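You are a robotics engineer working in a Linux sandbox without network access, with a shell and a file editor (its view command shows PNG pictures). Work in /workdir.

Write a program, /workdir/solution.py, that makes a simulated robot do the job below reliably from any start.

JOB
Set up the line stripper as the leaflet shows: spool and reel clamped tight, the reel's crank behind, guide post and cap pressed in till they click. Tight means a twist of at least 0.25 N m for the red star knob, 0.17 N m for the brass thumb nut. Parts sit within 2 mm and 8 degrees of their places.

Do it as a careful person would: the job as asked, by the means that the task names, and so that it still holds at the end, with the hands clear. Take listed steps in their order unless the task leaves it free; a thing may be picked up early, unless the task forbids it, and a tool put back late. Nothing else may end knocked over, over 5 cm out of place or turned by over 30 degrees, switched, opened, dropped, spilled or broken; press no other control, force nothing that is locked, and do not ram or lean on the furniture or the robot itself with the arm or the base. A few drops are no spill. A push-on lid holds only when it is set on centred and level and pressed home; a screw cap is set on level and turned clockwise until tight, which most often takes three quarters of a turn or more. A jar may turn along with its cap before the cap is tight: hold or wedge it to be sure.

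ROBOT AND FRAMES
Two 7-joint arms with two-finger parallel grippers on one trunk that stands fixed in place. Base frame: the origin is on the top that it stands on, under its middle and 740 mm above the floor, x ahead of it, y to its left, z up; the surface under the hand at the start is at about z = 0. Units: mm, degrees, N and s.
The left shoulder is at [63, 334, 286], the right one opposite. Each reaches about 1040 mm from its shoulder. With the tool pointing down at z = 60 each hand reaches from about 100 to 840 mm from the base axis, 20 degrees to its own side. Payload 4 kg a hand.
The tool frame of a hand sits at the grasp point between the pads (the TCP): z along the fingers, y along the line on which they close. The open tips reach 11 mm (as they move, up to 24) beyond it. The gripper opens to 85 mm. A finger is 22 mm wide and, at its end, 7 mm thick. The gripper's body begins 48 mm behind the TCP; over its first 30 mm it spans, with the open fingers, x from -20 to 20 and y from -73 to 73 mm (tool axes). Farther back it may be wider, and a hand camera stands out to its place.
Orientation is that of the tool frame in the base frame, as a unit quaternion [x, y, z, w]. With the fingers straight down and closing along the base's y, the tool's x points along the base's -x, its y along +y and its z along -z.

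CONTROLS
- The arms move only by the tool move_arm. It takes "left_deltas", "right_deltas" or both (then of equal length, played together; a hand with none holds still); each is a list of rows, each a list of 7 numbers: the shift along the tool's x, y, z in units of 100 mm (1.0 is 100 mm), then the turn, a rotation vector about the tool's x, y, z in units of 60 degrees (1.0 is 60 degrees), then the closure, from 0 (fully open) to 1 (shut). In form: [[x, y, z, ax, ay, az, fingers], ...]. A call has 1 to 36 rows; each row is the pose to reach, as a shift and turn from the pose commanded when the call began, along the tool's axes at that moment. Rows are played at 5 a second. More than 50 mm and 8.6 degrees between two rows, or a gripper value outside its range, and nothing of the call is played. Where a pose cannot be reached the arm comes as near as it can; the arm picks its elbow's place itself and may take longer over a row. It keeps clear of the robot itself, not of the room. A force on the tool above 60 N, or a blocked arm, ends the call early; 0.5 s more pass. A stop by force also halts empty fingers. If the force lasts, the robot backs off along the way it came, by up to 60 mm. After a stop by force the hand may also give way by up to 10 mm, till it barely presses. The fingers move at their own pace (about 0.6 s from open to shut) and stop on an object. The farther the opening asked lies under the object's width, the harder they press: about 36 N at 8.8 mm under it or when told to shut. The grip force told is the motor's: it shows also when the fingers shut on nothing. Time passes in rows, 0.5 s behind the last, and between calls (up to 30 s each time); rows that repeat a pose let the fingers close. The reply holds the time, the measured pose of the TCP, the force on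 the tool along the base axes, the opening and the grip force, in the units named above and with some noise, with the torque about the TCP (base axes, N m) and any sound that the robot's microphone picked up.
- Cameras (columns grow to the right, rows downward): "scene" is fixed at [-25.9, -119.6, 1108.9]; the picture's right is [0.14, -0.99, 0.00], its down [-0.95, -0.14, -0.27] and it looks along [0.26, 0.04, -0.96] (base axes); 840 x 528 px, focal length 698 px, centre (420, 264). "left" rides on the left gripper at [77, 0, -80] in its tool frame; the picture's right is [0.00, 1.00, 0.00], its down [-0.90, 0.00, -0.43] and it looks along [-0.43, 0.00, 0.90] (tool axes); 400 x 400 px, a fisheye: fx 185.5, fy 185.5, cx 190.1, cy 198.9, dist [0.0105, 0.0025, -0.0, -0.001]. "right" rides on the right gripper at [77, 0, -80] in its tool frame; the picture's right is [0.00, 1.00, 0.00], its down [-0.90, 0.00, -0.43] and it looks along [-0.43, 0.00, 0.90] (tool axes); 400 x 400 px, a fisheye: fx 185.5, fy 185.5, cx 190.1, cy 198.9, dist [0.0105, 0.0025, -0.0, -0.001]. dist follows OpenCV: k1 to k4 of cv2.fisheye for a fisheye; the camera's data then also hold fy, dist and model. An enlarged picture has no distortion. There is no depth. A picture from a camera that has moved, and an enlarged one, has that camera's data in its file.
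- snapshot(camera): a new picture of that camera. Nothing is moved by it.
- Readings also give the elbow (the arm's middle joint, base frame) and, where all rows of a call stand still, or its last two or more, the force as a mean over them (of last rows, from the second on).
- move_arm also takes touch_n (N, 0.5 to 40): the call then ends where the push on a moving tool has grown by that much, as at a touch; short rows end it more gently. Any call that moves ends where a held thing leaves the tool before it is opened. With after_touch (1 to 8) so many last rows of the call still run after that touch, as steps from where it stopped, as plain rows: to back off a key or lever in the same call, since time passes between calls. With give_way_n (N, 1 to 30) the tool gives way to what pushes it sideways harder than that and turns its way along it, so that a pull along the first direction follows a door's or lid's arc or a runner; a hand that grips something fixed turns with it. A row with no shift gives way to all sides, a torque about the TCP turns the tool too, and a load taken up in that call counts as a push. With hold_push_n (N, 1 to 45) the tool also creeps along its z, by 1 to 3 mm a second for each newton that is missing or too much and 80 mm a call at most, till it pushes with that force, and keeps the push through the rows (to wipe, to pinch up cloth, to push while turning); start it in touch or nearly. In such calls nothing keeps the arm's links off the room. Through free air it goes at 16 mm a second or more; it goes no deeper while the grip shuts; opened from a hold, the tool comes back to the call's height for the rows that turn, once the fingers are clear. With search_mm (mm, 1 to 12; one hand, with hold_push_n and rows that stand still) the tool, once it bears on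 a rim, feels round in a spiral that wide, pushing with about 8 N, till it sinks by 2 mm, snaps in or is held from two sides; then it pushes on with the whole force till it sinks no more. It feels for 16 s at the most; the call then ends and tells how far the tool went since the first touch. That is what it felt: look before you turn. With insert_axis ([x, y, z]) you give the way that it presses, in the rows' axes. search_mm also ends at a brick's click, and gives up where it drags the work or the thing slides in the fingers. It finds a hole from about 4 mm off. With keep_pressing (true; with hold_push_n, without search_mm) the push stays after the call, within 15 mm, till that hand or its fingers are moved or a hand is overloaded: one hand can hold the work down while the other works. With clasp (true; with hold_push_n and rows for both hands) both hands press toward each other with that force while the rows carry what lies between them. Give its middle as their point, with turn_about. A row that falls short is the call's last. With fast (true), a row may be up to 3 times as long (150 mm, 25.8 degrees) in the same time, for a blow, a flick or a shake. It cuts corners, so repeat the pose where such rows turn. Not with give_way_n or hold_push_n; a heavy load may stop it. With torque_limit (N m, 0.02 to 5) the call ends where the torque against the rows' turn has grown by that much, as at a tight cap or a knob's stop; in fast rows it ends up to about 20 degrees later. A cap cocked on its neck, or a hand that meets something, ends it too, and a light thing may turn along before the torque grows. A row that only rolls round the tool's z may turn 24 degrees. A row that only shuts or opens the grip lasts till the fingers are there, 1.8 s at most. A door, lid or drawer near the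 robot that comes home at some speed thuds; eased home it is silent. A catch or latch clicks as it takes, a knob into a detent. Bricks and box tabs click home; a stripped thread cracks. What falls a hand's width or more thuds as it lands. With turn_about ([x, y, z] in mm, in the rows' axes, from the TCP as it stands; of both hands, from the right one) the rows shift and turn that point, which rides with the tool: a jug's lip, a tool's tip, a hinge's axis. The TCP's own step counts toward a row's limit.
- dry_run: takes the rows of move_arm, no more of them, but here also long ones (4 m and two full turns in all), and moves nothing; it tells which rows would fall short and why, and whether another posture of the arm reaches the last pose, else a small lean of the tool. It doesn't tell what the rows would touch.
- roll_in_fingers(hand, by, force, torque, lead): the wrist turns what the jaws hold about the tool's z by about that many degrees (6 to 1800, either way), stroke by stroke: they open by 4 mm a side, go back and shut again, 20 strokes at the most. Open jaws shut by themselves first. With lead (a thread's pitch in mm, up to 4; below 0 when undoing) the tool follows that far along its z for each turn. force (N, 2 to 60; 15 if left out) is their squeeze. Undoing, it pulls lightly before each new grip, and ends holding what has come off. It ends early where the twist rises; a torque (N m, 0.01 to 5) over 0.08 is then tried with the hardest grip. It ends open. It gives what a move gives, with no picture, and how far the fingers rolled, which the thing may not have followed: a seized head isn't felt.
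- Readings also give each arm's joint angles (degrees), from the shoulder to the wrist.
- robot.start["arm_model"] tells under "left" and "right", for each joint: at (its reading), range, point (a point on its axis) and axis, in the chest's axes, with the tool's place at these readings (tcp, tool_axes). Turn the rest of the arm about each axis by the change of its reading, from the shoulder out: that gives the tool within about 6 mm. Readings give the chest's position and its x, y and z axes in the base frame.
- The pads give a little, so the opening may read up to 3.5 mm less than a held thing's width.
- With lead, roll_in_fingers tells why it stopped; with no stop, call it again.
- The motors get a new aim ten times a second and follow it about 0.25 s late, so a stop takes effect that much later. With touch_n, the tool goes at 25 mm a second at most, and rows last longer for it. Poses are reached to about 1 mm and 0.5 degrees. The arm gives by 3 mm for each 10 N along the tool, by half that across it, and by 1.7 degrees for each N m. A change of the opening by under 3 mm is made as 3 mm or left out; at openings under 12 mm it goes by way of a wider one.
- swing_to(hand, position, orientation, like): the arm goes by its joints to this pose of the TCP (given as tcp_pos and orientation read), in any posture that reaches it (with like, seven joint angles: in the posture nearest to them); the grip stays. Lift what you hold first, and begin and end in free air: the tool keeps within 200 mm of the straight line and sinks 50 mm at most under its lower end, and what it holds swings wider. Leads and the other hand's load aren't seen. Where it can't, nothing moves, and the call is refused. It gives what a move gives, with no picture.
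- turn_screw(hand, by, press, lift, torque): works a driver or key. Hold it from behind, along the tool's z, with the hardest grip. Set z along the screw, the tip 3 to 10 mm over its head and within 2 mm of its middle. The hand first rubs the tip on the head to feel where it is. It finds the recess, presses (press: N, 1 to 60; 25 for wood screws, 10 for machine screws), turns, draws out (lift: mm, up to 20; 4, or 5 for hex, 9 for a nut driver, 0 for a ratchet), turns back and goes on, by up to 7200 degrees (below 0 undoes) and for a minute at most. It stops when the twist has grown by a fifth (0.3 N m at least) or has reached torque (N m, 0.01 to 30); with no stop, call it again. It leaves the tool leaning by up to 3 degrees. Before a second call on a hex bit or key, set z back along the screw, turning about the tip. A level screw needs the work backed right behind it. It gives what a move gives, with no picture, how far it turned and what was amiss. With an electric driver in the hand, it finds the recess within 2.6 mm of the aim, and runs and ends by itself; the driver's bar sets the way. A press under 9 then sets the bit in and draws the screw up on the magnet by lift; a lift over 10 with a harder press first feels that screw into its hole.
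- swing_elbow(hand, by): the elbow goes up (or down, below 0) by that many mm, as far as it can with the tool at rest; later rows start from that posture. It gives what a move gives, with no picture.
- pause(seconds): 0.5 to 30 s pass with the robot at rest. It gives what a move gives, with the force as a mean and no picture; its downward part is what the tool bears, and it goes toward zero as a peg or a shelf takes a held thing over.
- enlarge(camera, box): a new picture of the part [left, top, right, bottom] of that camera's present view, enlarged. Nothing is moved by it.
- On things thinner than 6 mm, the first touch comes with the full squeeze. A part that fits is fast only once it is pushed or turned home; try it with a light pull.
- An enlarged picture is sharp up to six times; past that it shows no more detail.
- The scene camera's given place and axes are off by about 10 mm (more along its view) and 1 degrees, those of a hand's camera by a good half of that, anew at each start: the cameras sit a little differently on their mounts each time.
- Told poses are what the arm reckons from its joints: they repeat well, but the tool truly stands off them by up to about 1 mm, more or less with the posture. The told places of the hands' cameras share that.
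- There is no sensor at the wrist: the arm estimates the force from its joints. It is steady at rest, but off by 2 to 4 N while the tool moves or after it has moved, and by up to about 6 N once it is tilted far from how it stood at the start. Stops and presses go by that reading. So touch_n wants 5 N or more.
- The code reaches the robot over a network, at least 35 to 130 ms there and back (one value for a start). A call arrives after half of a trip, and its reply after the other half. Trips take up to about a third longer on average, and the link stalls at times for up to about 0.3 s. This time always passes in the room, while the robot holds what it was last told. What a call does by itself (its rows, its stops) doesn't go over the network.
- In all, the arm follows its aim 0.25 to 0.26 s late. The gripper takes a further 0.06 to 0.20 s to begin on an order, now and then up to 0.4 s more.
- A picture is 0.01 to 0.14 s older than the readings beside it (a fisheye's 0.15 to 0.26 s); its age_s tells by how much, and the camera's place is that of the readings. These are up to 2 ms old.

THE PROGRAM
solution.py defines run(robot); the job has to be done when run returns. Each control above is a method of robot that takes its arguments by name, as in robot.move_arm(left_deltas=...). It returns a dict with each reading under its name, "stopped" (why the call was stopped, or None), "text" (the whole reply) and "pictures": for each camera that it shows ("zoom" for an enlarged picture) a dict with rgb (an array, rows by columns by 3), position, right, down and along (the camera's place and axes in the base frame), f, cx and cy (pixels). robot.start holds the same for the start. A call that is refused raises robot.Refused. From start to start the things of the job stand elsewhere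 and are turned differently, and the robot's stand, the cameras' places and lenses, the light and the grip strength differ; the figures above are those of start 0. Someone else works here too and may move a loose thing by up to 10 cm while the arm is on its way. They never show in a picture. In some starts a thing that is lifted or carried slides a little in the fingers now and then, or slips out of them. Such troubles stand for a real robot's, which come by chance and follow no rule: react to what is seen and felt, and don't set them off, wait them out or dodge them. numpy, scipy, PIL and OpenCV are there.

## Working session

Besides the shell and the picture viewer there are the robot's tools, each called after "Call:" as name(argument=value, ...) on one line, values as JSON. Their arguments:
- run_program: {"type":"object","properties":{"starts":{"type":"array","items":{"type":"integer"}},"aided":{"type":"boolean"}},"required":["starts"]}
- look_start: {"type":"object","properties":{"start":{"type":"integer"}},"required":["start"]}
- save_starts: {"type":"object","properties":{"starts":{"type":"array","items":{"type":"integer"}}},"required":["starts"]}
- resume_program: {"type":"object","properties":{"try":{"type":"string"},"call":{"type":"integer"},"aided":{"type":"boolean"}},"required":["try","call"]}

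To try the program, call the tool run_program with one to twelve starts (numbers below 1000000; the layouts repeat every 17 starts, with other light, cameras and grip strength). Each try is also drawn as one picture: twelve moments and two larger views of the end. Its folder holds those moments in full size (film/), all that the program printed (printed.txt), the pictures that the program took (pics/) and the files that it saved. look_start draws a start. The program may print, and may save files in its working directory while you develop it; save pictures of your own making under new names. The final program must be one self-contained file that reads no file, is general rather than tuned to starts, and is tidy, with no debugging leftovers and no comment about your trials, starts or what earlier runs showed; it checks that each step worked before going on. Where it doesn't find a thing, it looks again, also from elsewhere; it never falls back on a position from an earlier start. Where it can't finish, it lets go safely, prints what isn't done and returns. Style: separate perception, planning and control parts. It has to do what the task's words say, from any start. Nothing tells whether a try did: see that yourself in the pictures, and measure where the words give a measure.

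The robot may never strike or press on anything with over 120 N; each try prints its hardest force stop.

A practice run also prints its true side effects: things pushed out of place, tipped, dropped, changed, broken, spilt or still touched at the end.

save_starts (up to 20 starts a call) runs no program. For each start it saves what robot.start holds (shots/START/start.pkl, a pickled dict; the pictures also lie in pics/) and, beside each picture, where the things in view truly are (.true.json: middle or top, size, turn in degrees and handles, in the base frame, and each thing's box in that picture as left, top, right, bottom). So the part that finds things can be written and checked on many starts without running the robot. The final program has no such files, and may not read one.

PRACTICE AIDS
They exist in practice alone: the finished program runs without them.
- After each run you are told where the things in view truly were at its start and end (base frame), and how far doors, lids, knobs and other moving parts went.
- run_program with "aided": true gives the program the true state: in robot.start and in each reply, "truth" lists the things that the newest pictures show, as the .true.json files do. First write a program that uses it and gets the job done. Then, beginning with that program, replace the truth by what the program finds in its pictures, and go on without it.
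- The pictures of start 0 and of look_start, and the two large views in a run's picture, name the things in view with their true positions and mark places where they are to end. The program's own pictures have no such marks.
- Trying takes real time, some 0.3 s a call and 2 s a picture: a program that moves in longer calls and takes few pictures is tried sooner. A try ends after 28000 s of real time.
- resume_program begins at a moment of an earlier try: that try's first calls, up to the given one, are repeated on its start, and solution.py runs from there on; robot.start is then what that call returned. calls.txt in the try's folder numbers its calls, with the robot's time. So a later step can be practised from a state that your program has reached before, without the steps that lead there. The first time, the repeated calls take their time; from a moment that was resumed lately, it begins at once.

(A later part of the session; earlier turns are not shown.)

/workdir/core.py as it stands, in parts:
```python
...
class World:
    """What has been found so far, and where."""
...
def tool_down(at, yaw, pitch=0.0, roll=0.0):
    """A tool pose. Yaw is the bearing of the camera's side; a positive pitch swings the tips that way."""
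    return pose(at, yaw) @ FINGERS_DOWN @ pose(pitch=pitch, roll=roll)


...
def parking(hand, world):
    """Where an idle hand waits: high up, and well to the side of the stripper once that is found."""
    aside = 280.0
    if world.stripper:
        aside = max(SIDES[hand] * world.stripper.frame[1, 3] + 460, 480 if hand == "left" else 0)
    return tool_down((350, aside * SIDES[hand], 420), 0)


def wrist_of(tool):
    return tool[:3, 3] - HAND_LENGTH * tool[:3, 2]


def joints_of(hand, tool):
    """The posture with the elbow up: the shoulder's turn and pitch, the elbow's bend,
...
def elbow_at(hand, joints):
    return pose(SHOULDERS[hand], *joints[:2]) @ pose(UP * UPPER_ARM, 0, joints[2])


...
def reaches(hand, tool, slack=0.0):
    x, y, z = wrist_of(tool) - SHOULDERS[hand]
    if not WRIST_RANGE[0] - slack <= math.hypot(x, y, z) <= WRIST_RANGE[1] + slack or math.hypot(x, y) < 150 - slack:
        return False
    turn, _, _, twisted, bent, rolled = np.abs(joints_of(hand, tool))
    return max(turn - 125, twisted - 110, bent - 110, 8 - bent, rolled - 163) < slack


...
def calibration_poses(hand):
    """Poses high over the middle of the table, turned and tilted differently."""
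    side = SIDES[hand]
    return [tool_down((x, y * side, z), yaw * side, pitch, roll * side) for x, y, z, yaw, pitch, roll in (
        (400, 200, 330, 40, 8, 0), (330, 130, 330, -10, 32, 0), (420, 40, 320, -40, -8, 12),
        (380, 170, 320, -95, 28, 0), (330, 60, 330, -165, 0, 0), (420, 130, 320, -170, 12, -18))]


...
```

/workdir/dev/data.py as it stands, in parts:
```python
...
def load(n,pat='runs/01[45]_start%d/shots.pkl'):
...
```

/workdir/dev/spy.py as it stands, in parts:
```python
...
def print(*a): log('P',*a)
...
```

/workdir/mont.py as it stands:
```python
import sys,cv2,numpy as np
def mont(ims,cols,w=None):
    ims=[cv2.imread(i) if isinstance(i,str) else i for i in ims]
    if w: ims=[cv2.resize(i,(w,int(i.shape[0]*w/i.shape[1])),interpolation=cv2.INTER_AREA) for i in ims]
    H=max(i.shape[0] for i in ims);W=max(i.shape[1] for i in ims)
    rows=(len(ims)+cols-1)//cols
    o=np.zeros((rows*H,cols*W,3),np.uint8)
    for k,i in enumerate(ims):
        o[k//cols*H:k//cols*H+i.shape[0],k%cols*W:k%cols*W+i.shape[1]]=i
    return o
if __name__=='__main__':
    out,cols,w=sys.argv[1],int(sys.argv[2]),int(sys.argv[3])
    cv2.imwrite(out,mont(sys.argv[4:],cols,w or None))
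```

```bash
cd /workdir && grep -v "go.swing\|go.follow" runs/017_start1/log.txt | cut -c1-210 | sed -n 1,140p; ls runs/017_start1
```

```text
0 wall 02:11:57
7 c3 l spread_out.swing 0 [349.6 280.2 419.9] y-0.2 t0.2 f [1. -0. 0.] tq -0.11 w85.1 g0 q3 -0 
16 c4 r spread_out.swing 0 [350. -279.3 420.1] y0.1 t0.3 f [-0. -0. 0.] tq 0.05 w85.1 g0 q3 5 
83 S stripper [285.2 99.7 -0. ] y0.1 t0.0 0.52
83 S leaflet [593.8 99.9 -0. ] y0.1 t0.0 0.73
92 c53 l spread_out.swing 0 [349.7 559.8 420. ] y0.0 t0.1 f [2. -1. 1.] tq -0.02 w85.1 g0 q3 5 
94 c54 r spread_out.swing 0 [350. -361. 419.4] y0.0 t0.3 f [2. -0. -2.] tq -0.01 w85.1 g0 q3 6 
124 S stripper [285.4 99.9 -0. ] y0.0 t0.0 0.55
124 S leaflet [594. 99.5 -0. ] y0.0 t0.0 0.70
124 S boards [411. -281. 5.] 0.60 [377. 506. 5.] 0.39 [413. 74. 15.] 0.61
124 S small braid reel 2s [454. -232. 59.] 0.56
124 S cream take-up spool 1s [455. 438. 49.] 0.56 [654. 74. 39.] 0.04
124 S steel guide post 1s [415. 144. 63.] 0.50 [689. 213. 60.] 0.18 [685. 247. 58.] 0.15
124 S red star knob 1s [303. 419. 17.] 0.49
124 S blue roller cap 1s [409. 4. 17.] 0.55 [692. 51. 4.] 0.02
124 S silver drive plate 5s [169. 388. 4.] 0.50
124 S black clamp disc 2s [78. 505. 5.] 0.42 [-119. -93. 18.] 0.17
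124 S black foot clamp 21s [350. -263. 14.] 0.68 [413. -339. 15.] 0.65 [-113. -95. 6.] 0.24
124 S brass thumb nut 2s [162. -292. 6.] 0.65 [184. 95. 6.] 0.60 [440. 236. 12.] 0.32 [415. 141. 16.] 0.12
124 S brass guide roller 2s [441. 234. 9.] 0.54 [191. 96. 11.] 0.10 [164. -298. 6.] 0.04
124 S black clamp disc 12s [79. 505. 5.] 0.43 [-119. -93. 18.] 0.17 [266. 61. 37.] 0.15 [3. -66. 24.] 0.09
124 S black clamp disc 12s [-106. -400. 43.] 0.53 [79. 505. 5.] 0.43 [-119. -93. 18.] 0.17 [266. 61. 37.] 0.15
156 P the right arm has no free way
156 P the right arm has no free way
156 P the right arm has no free way
156 F black clamp disc [-106. -399.9 42.8] y90.0 t89.4 s 0.00 truth [78. 506. 5.] y41.0 t0 []
178 F black clamp disc [77.8 506.1 5. ] y10.9 t0.0 s 0.73 truth [78. 506. 5.] y41.0 t0 [86, 89, 91]
178 STATE 91
183 F silver drive plate [169.4 388.4 5. ] y44.0 t0.0 s 0.75 truth [170. 388. 5.] y-46.0 t0 [93, 95]
183 T silver drive plate 2s left 31 o70 [173.7 388.3 24.5] y-1.0 t30.0 -> [288.3 257.9 84.5] y45.0 t30.0
186 c96 l _take.set_opening 1 [166.5 386.9 165.2] y20.0 t20.0 f [-2. -0. -4.] tq -0.09 w70.3 g0 q3 -2 
188 C True [169.4 388.5 5. ] y43.9 t0.0
193 c99 l reach_down.feel 21 [173.7 388.9 25.1] y-1.2 t29.8 f [0. -2. 2.] tq -0.28 w70.3 g0 q3 2 
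194 c100 l grip.reach_down 1 [174.7 388.9 23.9] y-1.3 t30.1 f [-0. -2. 1.] tq -0.19 w70.3 g0 q3 2 
196 c101 l grip.set_opening 2 [174.2 388.5 23.9] y-1.3 t30.1 f [-0. -2. 1.] tq -0.24 w55.9 g39 q3 2 
196 H silver drive plate d [0.9 -0.7 -0.6] [-0. 0.2 0.1] s 0.72 at [169.9 389.3 5. ] truth [170. 389. 5.] y-46.0 t0 102
198 c103 l _take.follow 5 [174. 388.4 49.1] y-1.3 t30.0 f [0. -0. -3.] tq -0.29 w55.9 g39 q3 1 
204 H silver drive plate d [-0.1 -0.3 0.1] [-0. -0.1 -0.2] s 0.74 at [284.4 255.6 195.9] truth [285. 255. 196.] y0.0 t0 107
206 c108 l _put.follow 3 [289.3 259.5 205.3] y45.1 t29.9 f [-2. -2. 2.] tq 0.01 w55.9 g39 q3 1 
213 c109 l lower.feel 36 [287.9 257.7 133. ] y45.2 t30.3 f [-1. -1. 1.] tq 0.02 w55.9 g38 q3 0 
218 c110 l lower.feel 24 [287.7 258.3 83.8] y45.2 t30.2 f [0. -1. 2.] tq -0.14 w55.9 g39 q3 -1 STOP stopped in row 20 (left hand): the force on the tool changed by as much as was asked; the commanded 
219 c111 l _put.ease 1 [287.8 258. 85.9] y45.2 t30.2 f [-1. -0. -1.] tq 0.00 w55.9 g38 q3 -1 
220 c112 l let_go.set_opening 2 [287.8 258. 85.9] y45.2 t30.2 f [-1. -0. 0.] tq 0.00 w62.7 g0 q3 -1 
228 F silver drive plate [284.7 255.6 64.7] y90.6 t0.4 s 0.62 truth [285. 255. 65.] y0.0 t0 [116, 118]
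228 STATE 118
228 P The silver drive plate is fitted.
233 F cream take-up spool [454.5 439.6 52. ] y-2.0 t0.0 s 0.58 truth [455. 438. 50.] y-2.0 t0 [120, 122]
233 T cream take-up spool 1s left 15 o48 [454.5 439.6 106.9] y-92.0 t0.0 -> [285.3 254.9 164.9] y-90.0 t0.0
236 c123 l _take.set_opening 1 [470. 525. 207.6] y80.1 t19.9 f [-0. -2. 1.] tq 0.12 w47.9 g0 q3 2 
244 C True [454.7 439.5 52. ] y-1.9 t0.0
249 c126 l reach_down.feel 21 [454.3 439.5 106.8] y-92.1 t0.1 f [2. -1. 2.] tq 0.07 w47.9 g0 q3 -1 
250 c127 l grip.reach_down 1 [454.3 439.5 106.9] y-91.6 t0.4 f [2. 0. 0.] tq 0.05 w47.9 g0 q3 -2 
251 c128 l grip.set_opening 2 [454.3 439.6 107. ] y-91.6 t0.4 f [2. 0. 0.] tq 0.06 w33.8 g39 q3 -2 
251 H cream take-up spool d [0.9 -0.6 2.9] [-0.1 0. -0.3] s 0.66 at [455.1 438.4 49.2] truth [455. 438. 50.] y-2.0 t0 129
253 c130 l _take.follow 5 [454.9 439.9 132. ] y-91.6 t0.5 f [2. 1. -2.] tq -0.12 w33.8 g39 q3 -2 
257 H cream take-up spool d [-0.1 -0.4 0.1] [-0.1 0. -0. ] s 0.57 at [285.9 257. 227.6] truth [285. 257. 229.] y0.0 t1 133
259 c134 l _put.follow 3 [285.8 257.2 276. ] y-89.8 t0.3 f [0. -3. 0.] tq 0.10 w33.8 g39 q3 -2 
267 c135 l lower.feel 36 [285.4 257.2 205.5] y-90.0 t0.3 f [1. -2. 2.] tq 0.09 w33.8 g39 q3 -2 
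270 c136 l lower.feel 22 [285.3 256.8 166.9] y-90.0 t0.3 f [1. -0. 3.] tq 0.04 w33.8 g39 q3 -2 STOP stopped in row 16 (left hand): the force on the tool changed by as much as was asked; the commanded 
271 c137 l _put.ease 1 [285.3 256.6 167.9] y-90.0 t0.4 f [1. -5. -0.] tq 0.04 w33.8 g40 q3 -2 
273 c138 l let_go.set_opening 2 [285.1 256.5 167.7] y-90.0 t0.3 f [2. -2. 1.] tq 0.03 w40.7 g0 q3 -2 
281 F cream take-up spool [285.2 255.2 96. ] y-108.1 t180.0 s 0.52 truth [285. 255. 110.] y0.0 t0 [141, 143]
281 T cream take-up spool 0s None
281 P Trying again: there is no way to take the cream take-up spool.
290 F cream take-up spool [285.2 254.8 109.7] y0.9 t0.1 s 0.57 truth [285. 255. 110.] y0.0 t0 [145, 147]
290 STATE 147
290 P The cream take-up spool is fitted.
304 F black clamp disc [77.7 505.9 5. ] y14.5 t0.0 s 0.63 truth [78. 506. 5.] y41.0 t0 [150, 152]
304 T black clamp disc 1s left 24 o70 [77.1 504.9 23.9] y59.5 t15.0 -> [285.3 253.7 173.9] y90.0 t15.0
307 c153 l _take.set_opening 1 [81.3 525.3 134.4] y80.1 t0.2 f [1. -0. 1.] tq 0.08 w69.9 g0 q3 5 
309 C True [77.4 505.7 5. ] y21.1 t0.0
314 c156 l reach_down.feel 21 [76.5 504.5 23.8] y66.3 t15.0 f [1. 1. 1.] tq -0.04 w69.9 g0 q3 3 
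315 c157 l grip.reach_down 1 [77.5 504.8 24.2] y66.3 t15.0 f [-1. -1. 1.] tq -0.09 w69.9 g0 q3 3 
316 c158 l grip.set_opening 2 [77.4 504.8 24.2] y66.3 t15.0 f [-1. -1. 1.] tq -0.07 w55.9 g39 q3 3 
316 H black clamp disc d [-0. -0.7 0.3] [-0. 0.4 0.4] s 0.67 at [77. 505.7 4.7] truth [78. 506. 5.] y41.0 t0 159
318 c160 l _take.follow 5 [77.4 504.7 48.7] y66.3 t15.0 f [0. 0. 0.] tq 0.01 w55.9 g39 q3 2 
328 H black clamp disc d [-0.9 -0. 0.8] [0. -0.4 -0.2] s 0.70 at [284.4 253.6 195.4] truth [285. 255. 196.] y64.0 t0 165
329 c166 l _put.follow 3 [285.3 254. 205.4] y90.0 t15.3 f [-1. 1. 2.] tq 0.06 w55.9 g39 q3 -3 
335 c167 l lower.feel 31 [285. 254. 174.1] y89.9 t14.5 f [-2. 1. 2.] tq -0.12 w55.9 g39 q3 -4 STOP stopped in row 28 (left hand): the force on the tool changed by as much as was asked; the commanded 
336 c168 l _put.ease 1 [285.5 254.1 176.1] y89.9 t14.5 f [-3. -1. 1.] tq -0.10 w55.9 g39 q3 -4 
337 c169 l let_go.set_opening 2 [285.5 254. 176.1] y89.9 t14.5 f [-2. -1. 1.] tq -0.11 w63.1 g0 q3 -4 
344 F black clamp disc [284.7 255. 154.8] y44.0 t0.3 s 0.69 truth [285. 255. 155.] y64.0 t0 [172, 174]
344 STATE 174
344 P The black clamp disc is fitted.
353 F red star knob [302.1 419.3 20. ] y-13.3 t0.0 s 0.70 truth [303. 419. 18.] y167.0 t0 [178, 180]
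353 T red star knob 1s left 15 o53.5 [302.1 419.3 38.5] y46.7 t0.0 -> [285.3 254.9 195.5] y0.0 t0.0
356 c181 l _take.set_opening 1 [273.7 469.3 129.1] y119.8 t20.0 f [-1. -2. 0.] tq 0.14 w53.2 g0 q3 3 
358 C True [302.1 419.5 20. ] y-13.5 t0.0
363 c184 l reach_down.feel 21 [302. 419.9 38.9] y46.9 t0.1 f [2. -1. 3.] tq -0.05 w53.2 g0 q3 1 
364 c185 l grip.reach_down 1 [301.2 419.7 37.6] y46.4 t0.5 f [-0. -0. 0.] tq -0.02 w53.2 g0 q3 -0 
365 c186 l grip.set_opening 2 [301.9 419.5 38.7] y46.4 t0.5 f [-1. 0. 2.] tq -0.01 w39.5 g39 q3 -0 
365 H red star knob d [-0.6 -0.5 5.3] [0. 0.5 -0.2] s 0.68 at [301.6 419.6 15.8] truth [303. 420. 18.] y167.0 t0 187
367 c188 l _take.follow 5 [301.6 419.2 63.1] y46.4 t0.5 f [-0. -1. -2.] tq -0.15 w39.5 g39 q3 -0 
371 H red star knob d [-0.7 -0.2 0.8] [0. 0.1 -0.5] s 0.66 at [280.4 255.6 193. ] truth [282. 255. 196.] y120.0 t1 191
372 c192 l _put.follow 3 [281.3 254.9 206.3] y-0.0 t0.4 f [-1. -2. -0.] tq -0.08 w39.5 g38 q3 -4 
375 c193 l lower.feel 18 [282.8 255.1 198.1] y-0.0 t0.5 f [1. 2. 2.] tq -0.05 w39.5 g39 q3 -4 STOP stopped in row 9 (left hand): the force on the tool changed by as much as was asked; the commanded p
376 c194 l insert.ease 1 [281.6 254.8 200.3] y0.0 t0.2 f [0. -2. 2.] tq -0.16 w39.5 g38 q3 -4 
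393 c195 l _put.insert 2 [282.3 255.2 200. ] y-0.5 t1.6 f [-0. -4. 10.] tq -0.05 w39.5 g39 q3 -4 
394 c196 l insert.ease 1 [282.3 255.1 200.1] y-0.5 t1.8 f [1. -4. 5.] tq -0.03 w39.5 g39 q3 -4 
396 c197 l lower.feel 14 [282.1 255.2 200.1] y-0.6 t1.6 f [0. -2. 2.] tq -0.03 w39.5 g39 q3 -4 STOP stopped in row 6 (left hand): the force on the tool changed by as much as was asked; the commanded p
396 c198 l insert.ease 1 [282.2 255. 202.4] y-0.6 t2.1 f [1. -0. -1.] tq -0.08 w39.5 g39 q3 -4 
414 c199 l _put.insert 2 [282.1 255.6 200. ] y-1.4 t1.7 f [3. -5. 8.] tq -0.13 w39.5 g39 q3 -4 
414 c200 l insert.ease 1 [281.9 255.7 200.1] y-1.4 t1.7 f [4. -5. 3.] tq -0.11 w39.5 g38 q3 -4 
416 c201 l lower.feel 14 [281.6 255.5 200.1] y-1.3 t1.5 f [3. -2. 1.] tq -0.16 w39.5 g39 q3 -4 STOP stopped in row 6 (left hand): the force on the tool changed by as much as was asked; the commanded p
417 c202 l insert.ease 1 [278.7 257.8 202.1] y-1.1 t2.1 f [-1. -0. 2.] tq -0.10 w39.5 g39 q3 -4 
434 c203 l _put.insert 2 [279.3 254.8 201.2] y-0.9 t1.2 f [8. 1. 9.] tq 0.00 w39.5 g39 q3 -5 
435 c204 l insert.ease 1 [279.3 254.7 201.3] y-0.9 t1.2 f [8. 2. 5.] tq 0.00 w39.5 g39 q3 -5 
437 c205 l lower.feel 15 [279.3 254.9 201.3] y-1.0 t1.3 f [2. -1. 1.] tq -0.03 w39.5 g39 q3 -5 STOP stopped in row 6 (left hand): the force on the tool changed by as much as was asked; the commanded p
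438 c206 l insert.ease 1 [279.2 254.8 203.1] y-1.0 t1.3 f [1. -2. 0.] tq -0.04 w39.5 g39 q3 -5 
455 c207 l _put.insert 2 [279.3 256.3 201.1] y-0.3 t1.6 f [3. -14. 7.] tq 0.00 w39.5 g39 q3 -4 
456 c208 l insert.ease 1 [279.2 256.3 201.2] y-0.5 t1.7 f [5. -14. 2.] tq -0.03 w39.5 g39 q3 -4 
456 P Trying again: the red star knob does not go onto its seat.
457 c209 l _do_step._free_hand 2 [279.2 256.3 201.2] y-0.5 t1.7 f [4. -14. 1.] tq -0.04 w39.5 g39 q3 -4 
463 H red star knob d [4.8 0. 3.1] [0. 0.6 0.4] s 0.72 at [430.5 310.2 19.3] truth [433. 310. 22.] y120.0 t2 213
465 c214 l _put.follow 3 [421.2 309.6 38.4] y0.0 t0.4 f [1. 1. 1.] tq 0.02 w39.5 g39 q3 -0 
467 c215 l lower.feel 15 [421.8 310.6 32.2] y-0.0 t0.3 f [-0. -1. 3.] tq 0.05 w39.5 g39 q3 -0 STOP stopped in row 9 (left hand): the force on the tool changed by as much as was asked; the commanded p
468 c216 l _put.ease 1 [421.8 310.6 34.1] y-0.0 t0.3 f [1. 0. 2.] tq 0.00 w39.5 g39 q3 -0 
469 c217 l let_go.set_opening 2 [421.8 310.6 34.1] y-0.0 t0.3 f [1. 0. 2.] tq 0.00 w47.1 g0 q3 -0 
475 F red star knob [427.7 311. 8. ] y-60.0 t0.0 s 0.68 truth [428. 311. 8.] y120.0 t0 [220, 222]
475 T red star knob 1s left 16 o53.5 [427.7 311. 26.5] y0.0 t0.0 -> [285.3 254.9 195.5] y0.0 t0.0
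477 c223 l _take.set_opening 1 [459.7 360.8 126.1] y60.1 t19.9 f [-2. 0. -1.] tq 0.21 w54.0 g0 q3 2 
479 C True [427.8 311.1 8. ] y-60.0 t0.0
484 c226 l reach_down.feel 21 [427.4 311.3 26.7] y-0.0 t0.3 f [-1. -1. 1.] tq -0.02 w54.0 g0 q3 0 
485 c227 l grip.reach_down 1 [427.6 311.3 26.6] y0.0 t0.3 f [-2. -2. 1.] tq -0.01 w54.0 g0 q3 -0 
486 c228 l grip.set_opening 2 [427.5 311.4 26.5] y0.0 t0.3 f [-2. -2. 2.] tq 0.00 w39.5 g39 q3 0 
486 H red star knob d [-1.2 -0.7 1.7] [-0. 0.5 0.1] s 0.72 at [426.4 312. 6.2] truth [428. 311. 8.] y120.0 t0 229
488 c230 l _take.follow 5 [427.2 311.2 51.5] y0.0 t0.3 f [-0. -1. -3.] tq -0.12 w39.5 g39 q3 -0 
492 H red star knob d [-0.3 -0.2 1.1] [-0. 0.1 -0.3] s 0.66 at [283.3 255.9 196.3] truth [285. 255. 199.] y120.0 t0 233
493 c234 l _put.follow 3 [285.9 254.5 208.8] y-0.0 t0.3 f [-0. 1. 2.] tq -0.03 w39.5 g38 q3 -6 
496 c235 l lower.feel 18 [284.2 255. 195. ] y0.0 t0.5 f [0. -1. 0.] tq -0.06 w39.5 g39 q3 -6 STOP stopped in row 13 (left hand): the force on the tool changed by as much as was asked; the commanded 
497 c236 l _put.ease 1 [285.6 254.9 197.6] y-0.1 t0.3 f [-1. 0. -2.] tq -0.09 w39.5 g38 q3 -6 
500 c237 l _put.start_thread 12 [284.8 255.4 195.3] y-90.0 t0.3 f [0. 3. -3.] tq -0.07 w39.5 g38 q3 -6 
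502 c238 l _put.start_thread 4 [284.9 255.4 195.4] y-89.9 t0.3 f [3. 2. -17.] tq -0.02 w39.5 g39 q3 -6 
503 c239 l _put.start_thread 3 [284.9 255.4 195.4] y-89.9 t0.4 f [1. 2. -6.] tq -0.03 w39.5 g39 q3 -6 
503 P thread holds True
504 c240 l let_go.set_opening 2 [284.9 255.4 195.3] y-90.0 t0.3 f [1. 0. 2.] tq -0.12 w46.4 g0 q3 -6 
512 F red star knob [285.1 255. 175.9] y-150.7 t0.7 s 0.61 truth [285. 255. 177.] y29.0 t0 [243, 245]
512 T red star knob 1s left 14 o53.5 [285. 255.2 192.4] y-30.7 t0.7 -> [285.3 254.9 193.5] y-60.0 t0.0
514 c246 l _take.set_opening 1 [301.5 249.7 301.7] y-20.1 t0.0 f [-1. -2. 1.] tq -0.10 w53.2 g0 q3 -1 
515 C True [285. 255.4 175.8] y-150.9 t0.9
calls.txt
film
film.png
log.txt
pics
printed.txt
run.pkl
solution.py
```

```bash
cd /workdir && cat runs/017_start6/log.txt | cut -c1-210 | head -60; for i in $(seq 0 16); do python3 - <<EOF
import json,glob,pickle
s=pickle.load(open('shots/$i/start.pkl','rb'))
t=json.load(open(glob.glob('shots/$i/pics/*scene.true.json')[0]))
th=t if isinstance(t,list) else t.get('things',t)
m=[x for x in th if 'stripper' in x['name']]
print($i,m[0].get('centre'),m[0].get('yaw'),s['left_tcp_pos'],s['right_tcp_pos'],s['right_elbow'],s['chest position'])
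EOF
done
```

```text
0 wall 02:11:56
9 c3 l spread_out.swing 0 [350. 279.9 420.2] y-0.1 t0.2 f [2. 0. -0.] tq 0.10 w85.2 g0 q3 -3 
17 c4 r spread_out.swing 0 [350. -280. 420.4] y-0.1 t0.2 f [2. -0. -2.] tq -0.14 w85.2 g0 q3 0 
21 c7 l go.swing 0 [399.6 200. 329.5] y39.7 t7.8 f [2. 1. 2.] tq 0.06 w85.2 g0 q3 -2 
23 c10 l go.swing 0 [329.7 130. 330.2] y-10.4 t32.1 f [2. 2. 2.] tq -0.11 w85.2 g0 q3 2 
26 c13 l go.swing 0 [381.8 85.5 341. ] y-23.6 t20.0 f [0. 2. 2.] tq -0.04 w85.2 g0 q3 -0 
28 c14 l go.swing 0 [420.2 40.2 319.9] y-40.7 t14.5 f [-0. 1. 1.] tq 0.00 w85.2 g0 q3 -2 
29 c17 l go.follow 2 [419.7 40.3 340.2] y-40.6 t14.5 f [0. 1. -0.] tq -0.05 w85.2 g0 q3 -2 
35 c18 l go.swing 0 [379.8 170. 340. ] y-95.1 t27.9 f [0. 2. -0.] tq 0.05 w85.2 g0 q3 0 
36 c19 l go.follow 3 [380.3 170.1 319.7] y-94.9 t27.9 f [0. 1. 3.] tq 0.13 w85.2 g0 q3 0 
39 c22 l go.swing 0 [329.9 60. 330. ] y-164.8 t0.1 f [1. 3. -0.] tq 0.06 w85.2 g0 q3 -2 
42 c25 l go.swing 0 [420.1 130.6 319.6] y-171.7 t21.5 f [-0. -1. 2.] tq -0.07 w85.2 g0 q3 -2 
50 c28 l go.swing 0 [350.1 280.1 419.5] y-0.1 t0.3 f [1. 3. 1.] tq 0.03 w85.2 g0 q3 5 
54 c31 r go.swing 0 [399.7 -200.1 330. ] y-39.8 t7.8 f [0. -1. 1.] tq -0.01 w85.2 g0 q3 -1 
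56 c34 r go.swing 0 [341.7 -140.9 328.6] y2.2 t28.9 f [0. -0. -2.] tq -0.11 w85.2 g0 q3 1 STOP stopped (right hand): the arm was blocked (upper arm on something outside); the commanded pose is no
56 !EXC Traceback (most recent call last):
 File "solution.py", line 2242, in run
 try: _run(_R[0])
   ~~~~^^^^^^^
 File "solution.py", line 2174, in run
 undone = fitter.work()
 File "solution.py", line 2046, in work
 self.lookout.survey()
 ~~~~~~~~~~~~~~~~~~~^^
 File "solution.py", line 2208, in g
 t=time.process_time();r=f(*a,**k)
       ~^^^^^^^^
 File "solution.py", line 1870, in survey
 rig.go(tool)
 ~~~~~~^^^^^^
 File "solution.py", line 1722, in go
 arm.swing(stop)
 ~~~~~~~~~^^^^^^
 File "solution.py", line 1684, in swing
 raise Trouble(f"the {self.hand} arm has met something")
<run_path>.Trouble: the right arm has met something

56 P wall 02:12:49 52.66Traceback (most recent call last):
  File "<stdin>", line 6, in <module>
IndexError: list index out of range
Traceback (most recent call last):
  File "<stdin>", line 6, in <module>
IndexError: list index out of range
Traceback (most recent call last):
  File "<stdin>", line 6, in <module>
IndexError: list index out of range
Traceback (most recent call last):
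  File "<stdin>", line 6, in <module>
IndexError: list index out of range
Traceback (most recent call last):
  File "<stdin>", line 6, in <module>
IndexError: list index out of range
Traceback (most recent call last):
  File "<stdin>", line 6, in <module>
IndexError: list index out of range
Traceback (most recent call last):
  File "<stdin>", line 6, in <module>
IndexError: list index out of range
Traceback (most recent call last):
  File "<stdin>", line 6, in <module>
IndexError: list index out of range
Traceback (most recent call last):
  File "<stdin>", line 6, in <module>
IndexError: list index out of range
Traceback (most recent call last):
  File "<stdin>", line 6, in <module>
IndexError: list index out of range
Traceback (most recent call last):
  File "<stdin>", line 6, in <module>
IndexError: list index out of range
Traceback (most recent call last):
  File "<stdin>", line 6, in <module>
IndexError: list index out of range
Traceback (most recent call last):
  File "<stdin>", line 6, in <module>
IndexError: list index out of range
Traceback (most recent call last):
  File "<stdin>", line 6, in <module>
IndexError: list index out of range
Traceback (most recent call last):
  File "<stdin>", line 6, in <module>
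IndexError: list index out of range
Traceback (most recent call last):
  File "<stdin>", line 6, in <module>
IndexError: list index out of range
Traceback (most recent call last):
  File "<stdin>", line 6, in <module>
IndexError: list index out of range
```

```bash
cd /workdir && ls shots/0 shots/0/pics; head -c 900 shots/0/pics/*scene*true*; echo; cat py; cat dev/data.py; cat dev/plan.py; cat plan.sh
```

```text
shots/0:
pics
start.pkl

shots/0/pics:
000_left.json
000_left.png
000_left.true.json
000_right.json
000_right.png
000_right.true.json
000_scene.json
000_scene.png
000_scene.true.json
{"time_s": 0.0, "things": [{"name": "silver drive plate", "centre": [293.0, 362.0, 15.0], "size": [56.0, 56.0, 10.0], "yaw": 67.0, "tilt": 0, "foot_top_z": [10.0, 20.0], "box": [157, 209, 192, 243]}, {"name": "cream take-up spool", "centre": [484.0, 352.0, 50.0], "size": [104.0, 104.0, 80.0], "yaw": 150.0, "tilt": 0, "foot_top_z": [10.0, 90.0], "box": [163, 77, 237, 152]}, {"name": "black clamp disc", "centre": [194.0, 123.0, 14.0], "size": [56.0, 56.0, 10.0], "yaw": -134.0, "tilt": 19, "foot_top_z": [-4.0, 31.0], "box": [287, 285, 323, 320]}, {"name": "brass guide roller", "centre": [486.0, 23.0, 15.0], "size": [30.0, 30.0, 20.0], "yaw": -91.0, "tilt": 90, "foot_top_z": [-6.0, 36.0], "box": [384, 136, 404, 155]}, {"name": "small braid reel", "centre": [347.0, -375.0, 59.0], "size": [124.0, 112.0, 98.0], "yaw": -67.0, "tilt": 0, "foot_top_z": [10.0, 108.0], "box": [587, 202, 670, 286]}, 
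#!/bin/sh
# rebuilds core.py (not solution.py) and runs a dev script
cd /workdir; python3 -c "
import glob
open('core.py','w').write('\n'.join(open(f).read() for f in sorted(glob.glob('src/*.py'))))"
import pickle,glob,sys,time
sys.path.insert(0,'/workdir')
from core import *
from mont import mont
np.set_printoptions(precision=2,suppress=True,linewidth=200)
def load(n,pat='runs/01[45]_start%d/shots.pkl'):
    D=pickle.load(open(sorted(glob.glob(pat%n))[-1] if isinstance(n,int) else n+'/shots.pkl','rb'))
    cams={}
    for h in SIDES:
        c=cams[h]=Camera.__new__(Camera);c.hand=h;c.correction=pose();c.balance=np.ones(3)
    V=[]
    for p in D['pics']:
        v=View(p,cams[p['hand']],joined(arm_solids(h,*s) for h,s in p['state'].items()));v.tag=p['tag'];v.pic=p;V.append(v)
    return V,cams,D['truth']
def save(ims,cols,name='a',w=None): cv2.imwrite(f'/workdir/tmp/{name}.png',mont([np.ascontiguousarray(i[:,:,::-1]) for i in ims],cols,w))
ALL=[0,1,2,3,4,5,6,7,8,9,10,11,12,13,15]
KINDS={k.name:k for k,_ in STEPS}
def loadc(n):
    V,c,T=load(n);B=pickle.load(open('/workdir/tmp/cal.pkl','rb'))[n]
    c['left'].correction=twist(B[:3],B[3:6]);c['right'].correction=twist(B[6:9],B[9:])
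    for k in c.values(): k.balance=white_balance([v for v in V if v.camera is k and v.tag=='cal'])
    return V,c,T
def pmap(f,xs):
    from multiprocessing import Pool
    cv2.setNumThreads(1)
    with Pool(2) as p: return p.map(f,xs,1)
def draw(v,things,screens=Solids(),z=2,crop=None):
    im=cv2.resize(v.rgb,None,fx=z,fy=z,interpolation=cv2.INTER_CUBIC)
    for shape,frame in things:
        e=v.visible(shape.edges.moved(frame),shape.solids.moved(frame)+screens+v.screen)
        for p in v.project(e.points): cv2.circle(im,tuple(int(x) for x in ((p+.5)*z-.5)*16),14,(255,0,255),-1,cv2.LINE_AA,4)
    if crop:
        shape,frame=things[0];m=apply(frame,shape.middle);c=v.project(m)*z;r=shape.radius*v.scale(m)*z*1.25
        im=cv2.resize(cv2.getRectSubPix(im,(int(2*r),int(2*r)),tuple(map(float,c))),(crop,crop),interpolation=cv2.INTER_AREA)
    return im
def true_frames(t):
    s=KINDS[t['name']].shape
    if t['tilt']<2: return [pose(t['centre'],t['yaw'])@pose(-s.middle)]
    return [twist(t['centre'],heading(a)*t['tilt'])@pose(yaw=t['yaw'])@pose(-s.middle) for a in range(0,360,30)]
from dev.data import *
FU=pickle.load(open('tmp/furn.pkl','rb'));FI=pickle.load(open('tmp/fits.pkl','rb'))
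def world_of(n):
    S,L,B=FU[n];w=World([Thing(STRIPPER,S),Thing(LEAFLET,L)]+[Thing(s,f) for s,f in zip((WIDE_BOARD,WIDE_BOARD,NARROW_BOARD),B)])
    T=pickle.load(open(sorted(glob.glob('runs/01[45]_start%d/shots.pkl'%n))[-1],'rb'))['truth']
    for t in T:
        if t['name'] in KINDS:
            k=KINDS[t['name']];F=true_frames(t)[0]
            for m,u,I,G,sc in FI:
                if m==n and u==t and (t['tilt']>2 or k is REEL): F=G
            w.things.append(Thing(k.shape,F,k))
    return w
def job(n):
    w=world_of(n);s=f'{n}:';t00=time.time();at={h:parking(h,w) for h in SIDES}
    for k,seat in STEPS:
        seat=w.stripper.frame@seat
        for it in range(5):
            part=min(w.loose(k),key=lambda p:length(p.middle-seat[:3,3]))
            t0=time.time();tr=plan_transfer(w,part,seat)
            if tr is None: s+=f' {k.name.split()[-1]} NONE';break
            pick=tr.part.frame@tr.grasp;pl=tr.goal@tr.grasp;direct=tr.target.entry>0
            s+=f" {'' if direct else '*'}{tr.part.kind.name.split()[-1][:4]}:{tr.hand[0]}{tr.cost:.0f}"
            a,b=(round(180-tilt_of(x)) for x in (pick,pl))
            if a or b: s+=f'({a},{b})'
            if tr.opening-tr.width<10: s+='n'
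            if not direct: s+=str(tr.goal[:2,3].round())
            if time.time()-t0>5: s+=f'[{time.time()-t0:.0f}s]'
            if not Space(tr.hand,w).route(at[tr.hand],backed(pick,HOVER),tr.opening): s+=' NOROUTE1'
            if not Space(tr.hand,w.without(tr.part)).route(pick,shifted(pl,UP*(tr.target.entry+20)),tr.width,Load(tr.part,inverse(tr.grasp))): s+=' NOROUTE2'
            tr.part.frame=tr.goal
            if direct: break
        part.frame=seat;part.fitted=True
        if k.lead:
            st=plan_strokes(w,part,seat,tr and tr.hand)
            s+=' NOSTROKE' if st is None else f'/{st.hand[0]}{st.sweep},{180-tilt_of(st.start):.0f},{st.start[2,3]:.0f}'
    print(s,f'{time.time()-t00:.0f}s',flush=True)
if __name__=='__main__': pmap(job,[int(a) for a in sys.argv[1:]] or ALL)
timeout 570 ./py dev/plan.py $* | sed 's/spoo:l1[3-7] //;s/post:.1[012] //;s/cap:.1[5-8] //;s/reel:r1[2-6][(0-9,)]* //;s/,0,18[68]//;s/disc:l1[789] //;s/clam:r2[1-4] //g;s/\[[0-9]s\]//g;s/\/.180\(,0,66\)\?//g'
```

View /workdir/runs/017_start6/film.png

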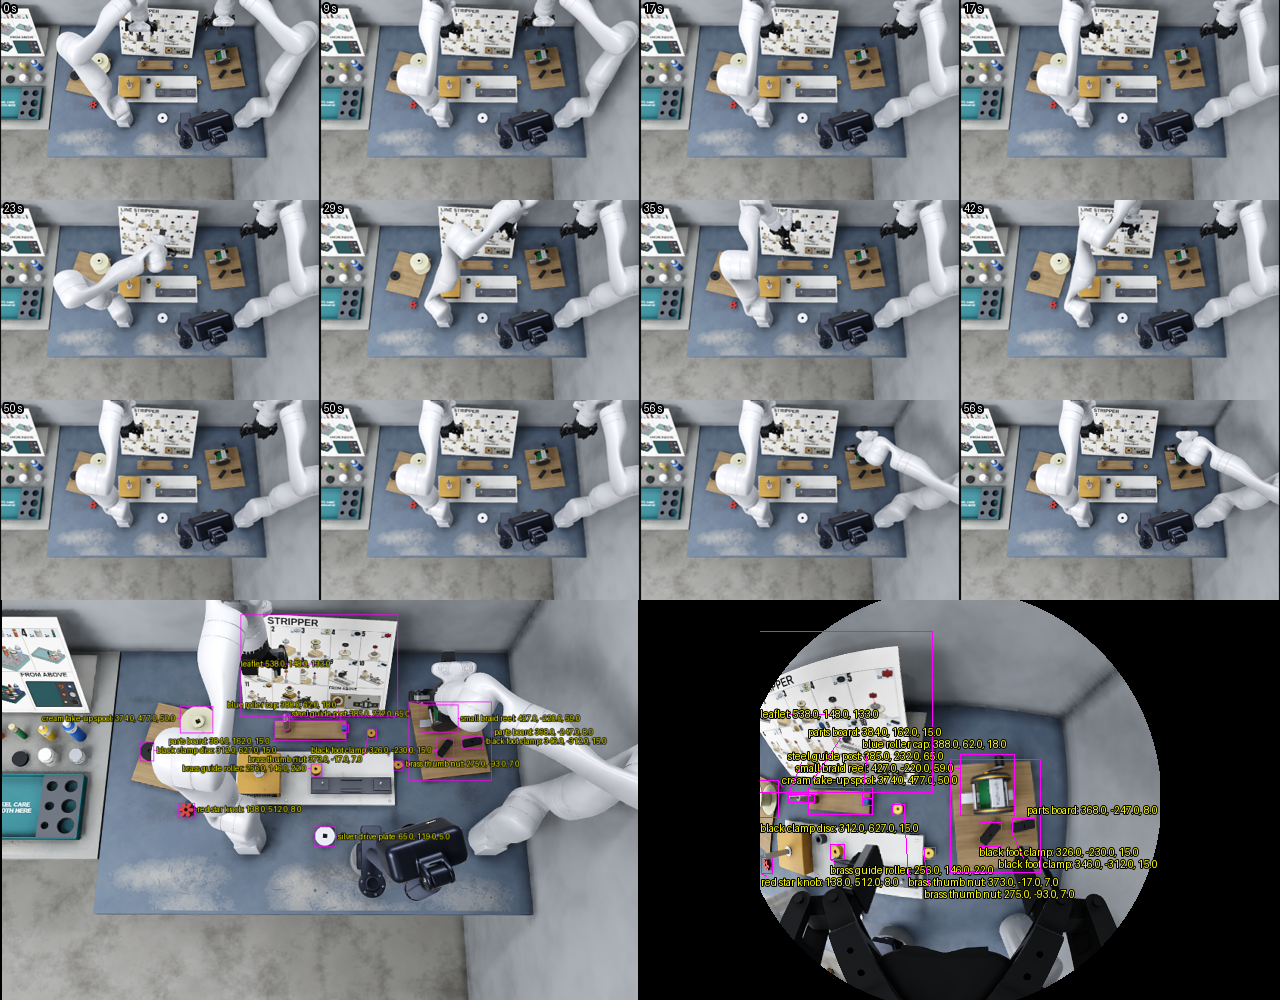

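```bash
cd /workdir && cat > tmp/t.py <<'EOF'
from dev.data import *
for T in calibration_poses('right')+[tool_down((400,-130,330),10,32),tool_down((410,-140,320),10,28),tool_down((380,-130,320),95,22),tool_down((400,-110,320),95,25),parking('right',World())]:
    j=joints_of('right',T);print(T[:3,3],j.round(),elbow_at('right',j)[:3,3].round(),wrist_of(T).round(),reaches('right',T))
import json
for i in range(17):
    s=pickle.load(open(f'shots/{i}/start.pkl','rb'))
    t=json.load(open(f'shots/{i}/pics/000_scene.true.json'))['things']
    print(i,[x['centre'] for x in t if 'leaflet' in x['name']],s['left_tcp_pos'],s['right_tcp_pos'],s['right_elbow'],s['right_joint angles'])
EOF
./py tmp/t.py; tail -5 runs/017_start6/calls.txt | cut -c1-600
```

```text
[ 400. -200. 330.] [27. 5. 97. -8. 74. 69.] [ 94. -312. 705.] [ 367. -172. 636.] True
[ 330. -130. 330.] [ 58. -13. 122. -30. 52. 63.] [ 10. -409. 697.] [ 168. -158. 592.] True
[420. -40. 320.] [ 46. 28. 69. -11. 92. 6.] [ 195. -189. 659.] [411. 36. 620.] True
[ 380. -170. 320.] [ 3. 5. 105. 29. 73. -102.] [ 100. -328. 705.] [ 393. -315. 593.] True
[330. -60. 330.] [ 45. 10. 91. 0. 79. -120.] [ 112. -278. 700.] [330. -60. 640.] True
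[ 420. -130. 320.] [ 33. 30. 68. -5. 103. -139.] [ 236. -216. 651.] [497. -46. 608.] True
[ 400. -130. 330.] [ 44. -6. 117. -25. 44. 48.] [ 27. -362. 705.] [ 238. -158. 592.] True
[ 410. -140. 320.] [ 39. -4. 115. -18. 45. 39.] [ 38. -348. 706.] [ 267. -165. 593.] True
[ 380. -130. 320.] [ 14. 6. 102. 23. 70. -88.] [ 101. -319. 705.] [ 390. -245. 607.] True
[ 400. -110. 320.] [ 14. 9. 100. 27. 69. -90.] [ 123. -314. 702.] [ 411. -240. 601.] True
[ 350. -280. 420.] [10. -3. 88. -0. 94. 10.] [ 41. -333. 707.] [ 350. -280. 730.] True
0 [[594.0, 0.0, 133.0]] [364.5, 92.0, 393.0] [463.7, -283.0, 341.5] [211.0, -470.0, 653.1] [-40.1, 30.1, -77.0, 83.6, 29.2, 89.0, 144.7]
1 [[594.0, 100.0, 133.0]] [363.5, 281.2, 327.5] [456.2, -59.4, 384.1] [209.0, -253.1, 672.0] [29.0, 23.6, -9.0, 62.7, 3.6, 93.9, 143.0]
2 [[588.0, -22.0, 133.0]] [365.8, 86.2, 406.9] [358.0, -288.7, 402.0] [135.0, -504.9, 660.9] [110.4, -27.6, 66.0, 92.4, 25.4, 98.7, 137.1]
3 [[585.0, -75.0, 133.0]] [537.9, 76.9, 328.4] [315.9, -203.8, 401.1] [40.0, -354.0, 705.0] [39.9, -4.4, 12.5, 93.4, 1.1, 90.9, 152.6]
4 [[591.0, -195.0, 133.0]] [458.6, -30.2, 405.5] [408.2, -497.7, 396.1] [140.8, -332.1, 699.2] [3.1, 10.5, 36.6, 80.2, -6.2, 91.3, -147.0]
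5 [[590.0, 78.0, 133.0]] [335.3, 170.1, 383.9] [371.2, -59.2, 344.3] [150.9, -278.9, 694.1] [32.2, 14.5, -11.4, 83.1, 2.8, 82.8, 136.4]
6 [[538.0, 148.0, 133.0]] [402.0, 222.7, 354.0] [440.3, -131.8, 337.7] [203.9, -337.1, 680.9] [0.0, 20.5, -40.0, 80.6, 13.1, 83.4, 140.4]
7 [[598.0, -97.0, 133.0]] [369.4, -70.3, 358.1] [378.0, -516.1, 339.2] [124.2, -339.1, 702.0] [-2.4, 8.3, 33.2, 92.7, -4.6, 80.4, -143.9]
8 [[594.0, 0.0, 133.0]] [366.7, 84.3, 424.9] [327.3, -185.6, 422.9] [54.1, -338.9, 705.9] [28.0, -1.3, -0.1, 86.6, 0.0, 94.7, 151.9]
9 [[586.0, -117.0, 133.0]] [369.6, -70.3, 387.8] [407.5, -536.9, 379.6] [165.3, -336.9, 693.1] [-0.1, 13.8, 41.4, 80.1, -9.1, 89.4, -139.3]
10 [[587.0, 94.0, 133.0]] [311.8, 210.2, 415.4] [364.7, -91.1, 384.6] [133.1, -303.1, 699.0] [24.3, 10.9, -17.2, 80.6, 3.2, 89.0, 138.7]
11 [[575.0, 105.0, 133.0]] [397.2, 230.5, 328.9] [419.4, -190.2, 372.6] [174.0, -388.0, 687.0] [-22.9, 18.4, -61.6, 82.2, 16.2, 88.7, 142.2]
12 [[591.0, -300.0, 133.0]] [537.6, -80.9, 295.8] [388.6, -491.4, 363.7] [118.0, -334.2, 703.1] [2.0, 7.4, 33.2, 89.0, -4.1, 84.8, -148.6]
13 [[542.0, -146.0, 133.0]] [454.3, -70.6, 366.5] [411.9, -473.5, 352.9] [144.9, -310.1, 698.0] [18.4, 11.2, 50.7, 89.1, -8.7, 83.7, -147.3]
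14 [[594.0, 84.0, 133.0]] [365.2, 90.1, 394.7] [462.2, -285.3, 341.3] [179.1, -419.0, 679.1] [-33.7, 21.4, -57.9, 84.1, 18.1, 84.4, 155.9]
15 [[599.0, -101.0, 133.0]] [543.2, -9.7, 346.6] [414.2, -517.6, 352.8] [158.8, -336.2, 694.9] [0.5, 13.1, 37.2, 85.3, -7.9, 84.2, -143.2]
16 [[544.0, -50.0, 133.0]] [363.1, 98.2, 365.5] [404.7, -217.5, 380.0] [163.1, -418.0, 683.9] [-36.3, 19.6, -75.8, 84.4, 18.9, 90.6, 141.6]
30 50.1 s enlarge
31 53.9 s swing_to
32 54.0 s enlarge
33 54.1 s enlarge
34 56.2 s swing_to
```

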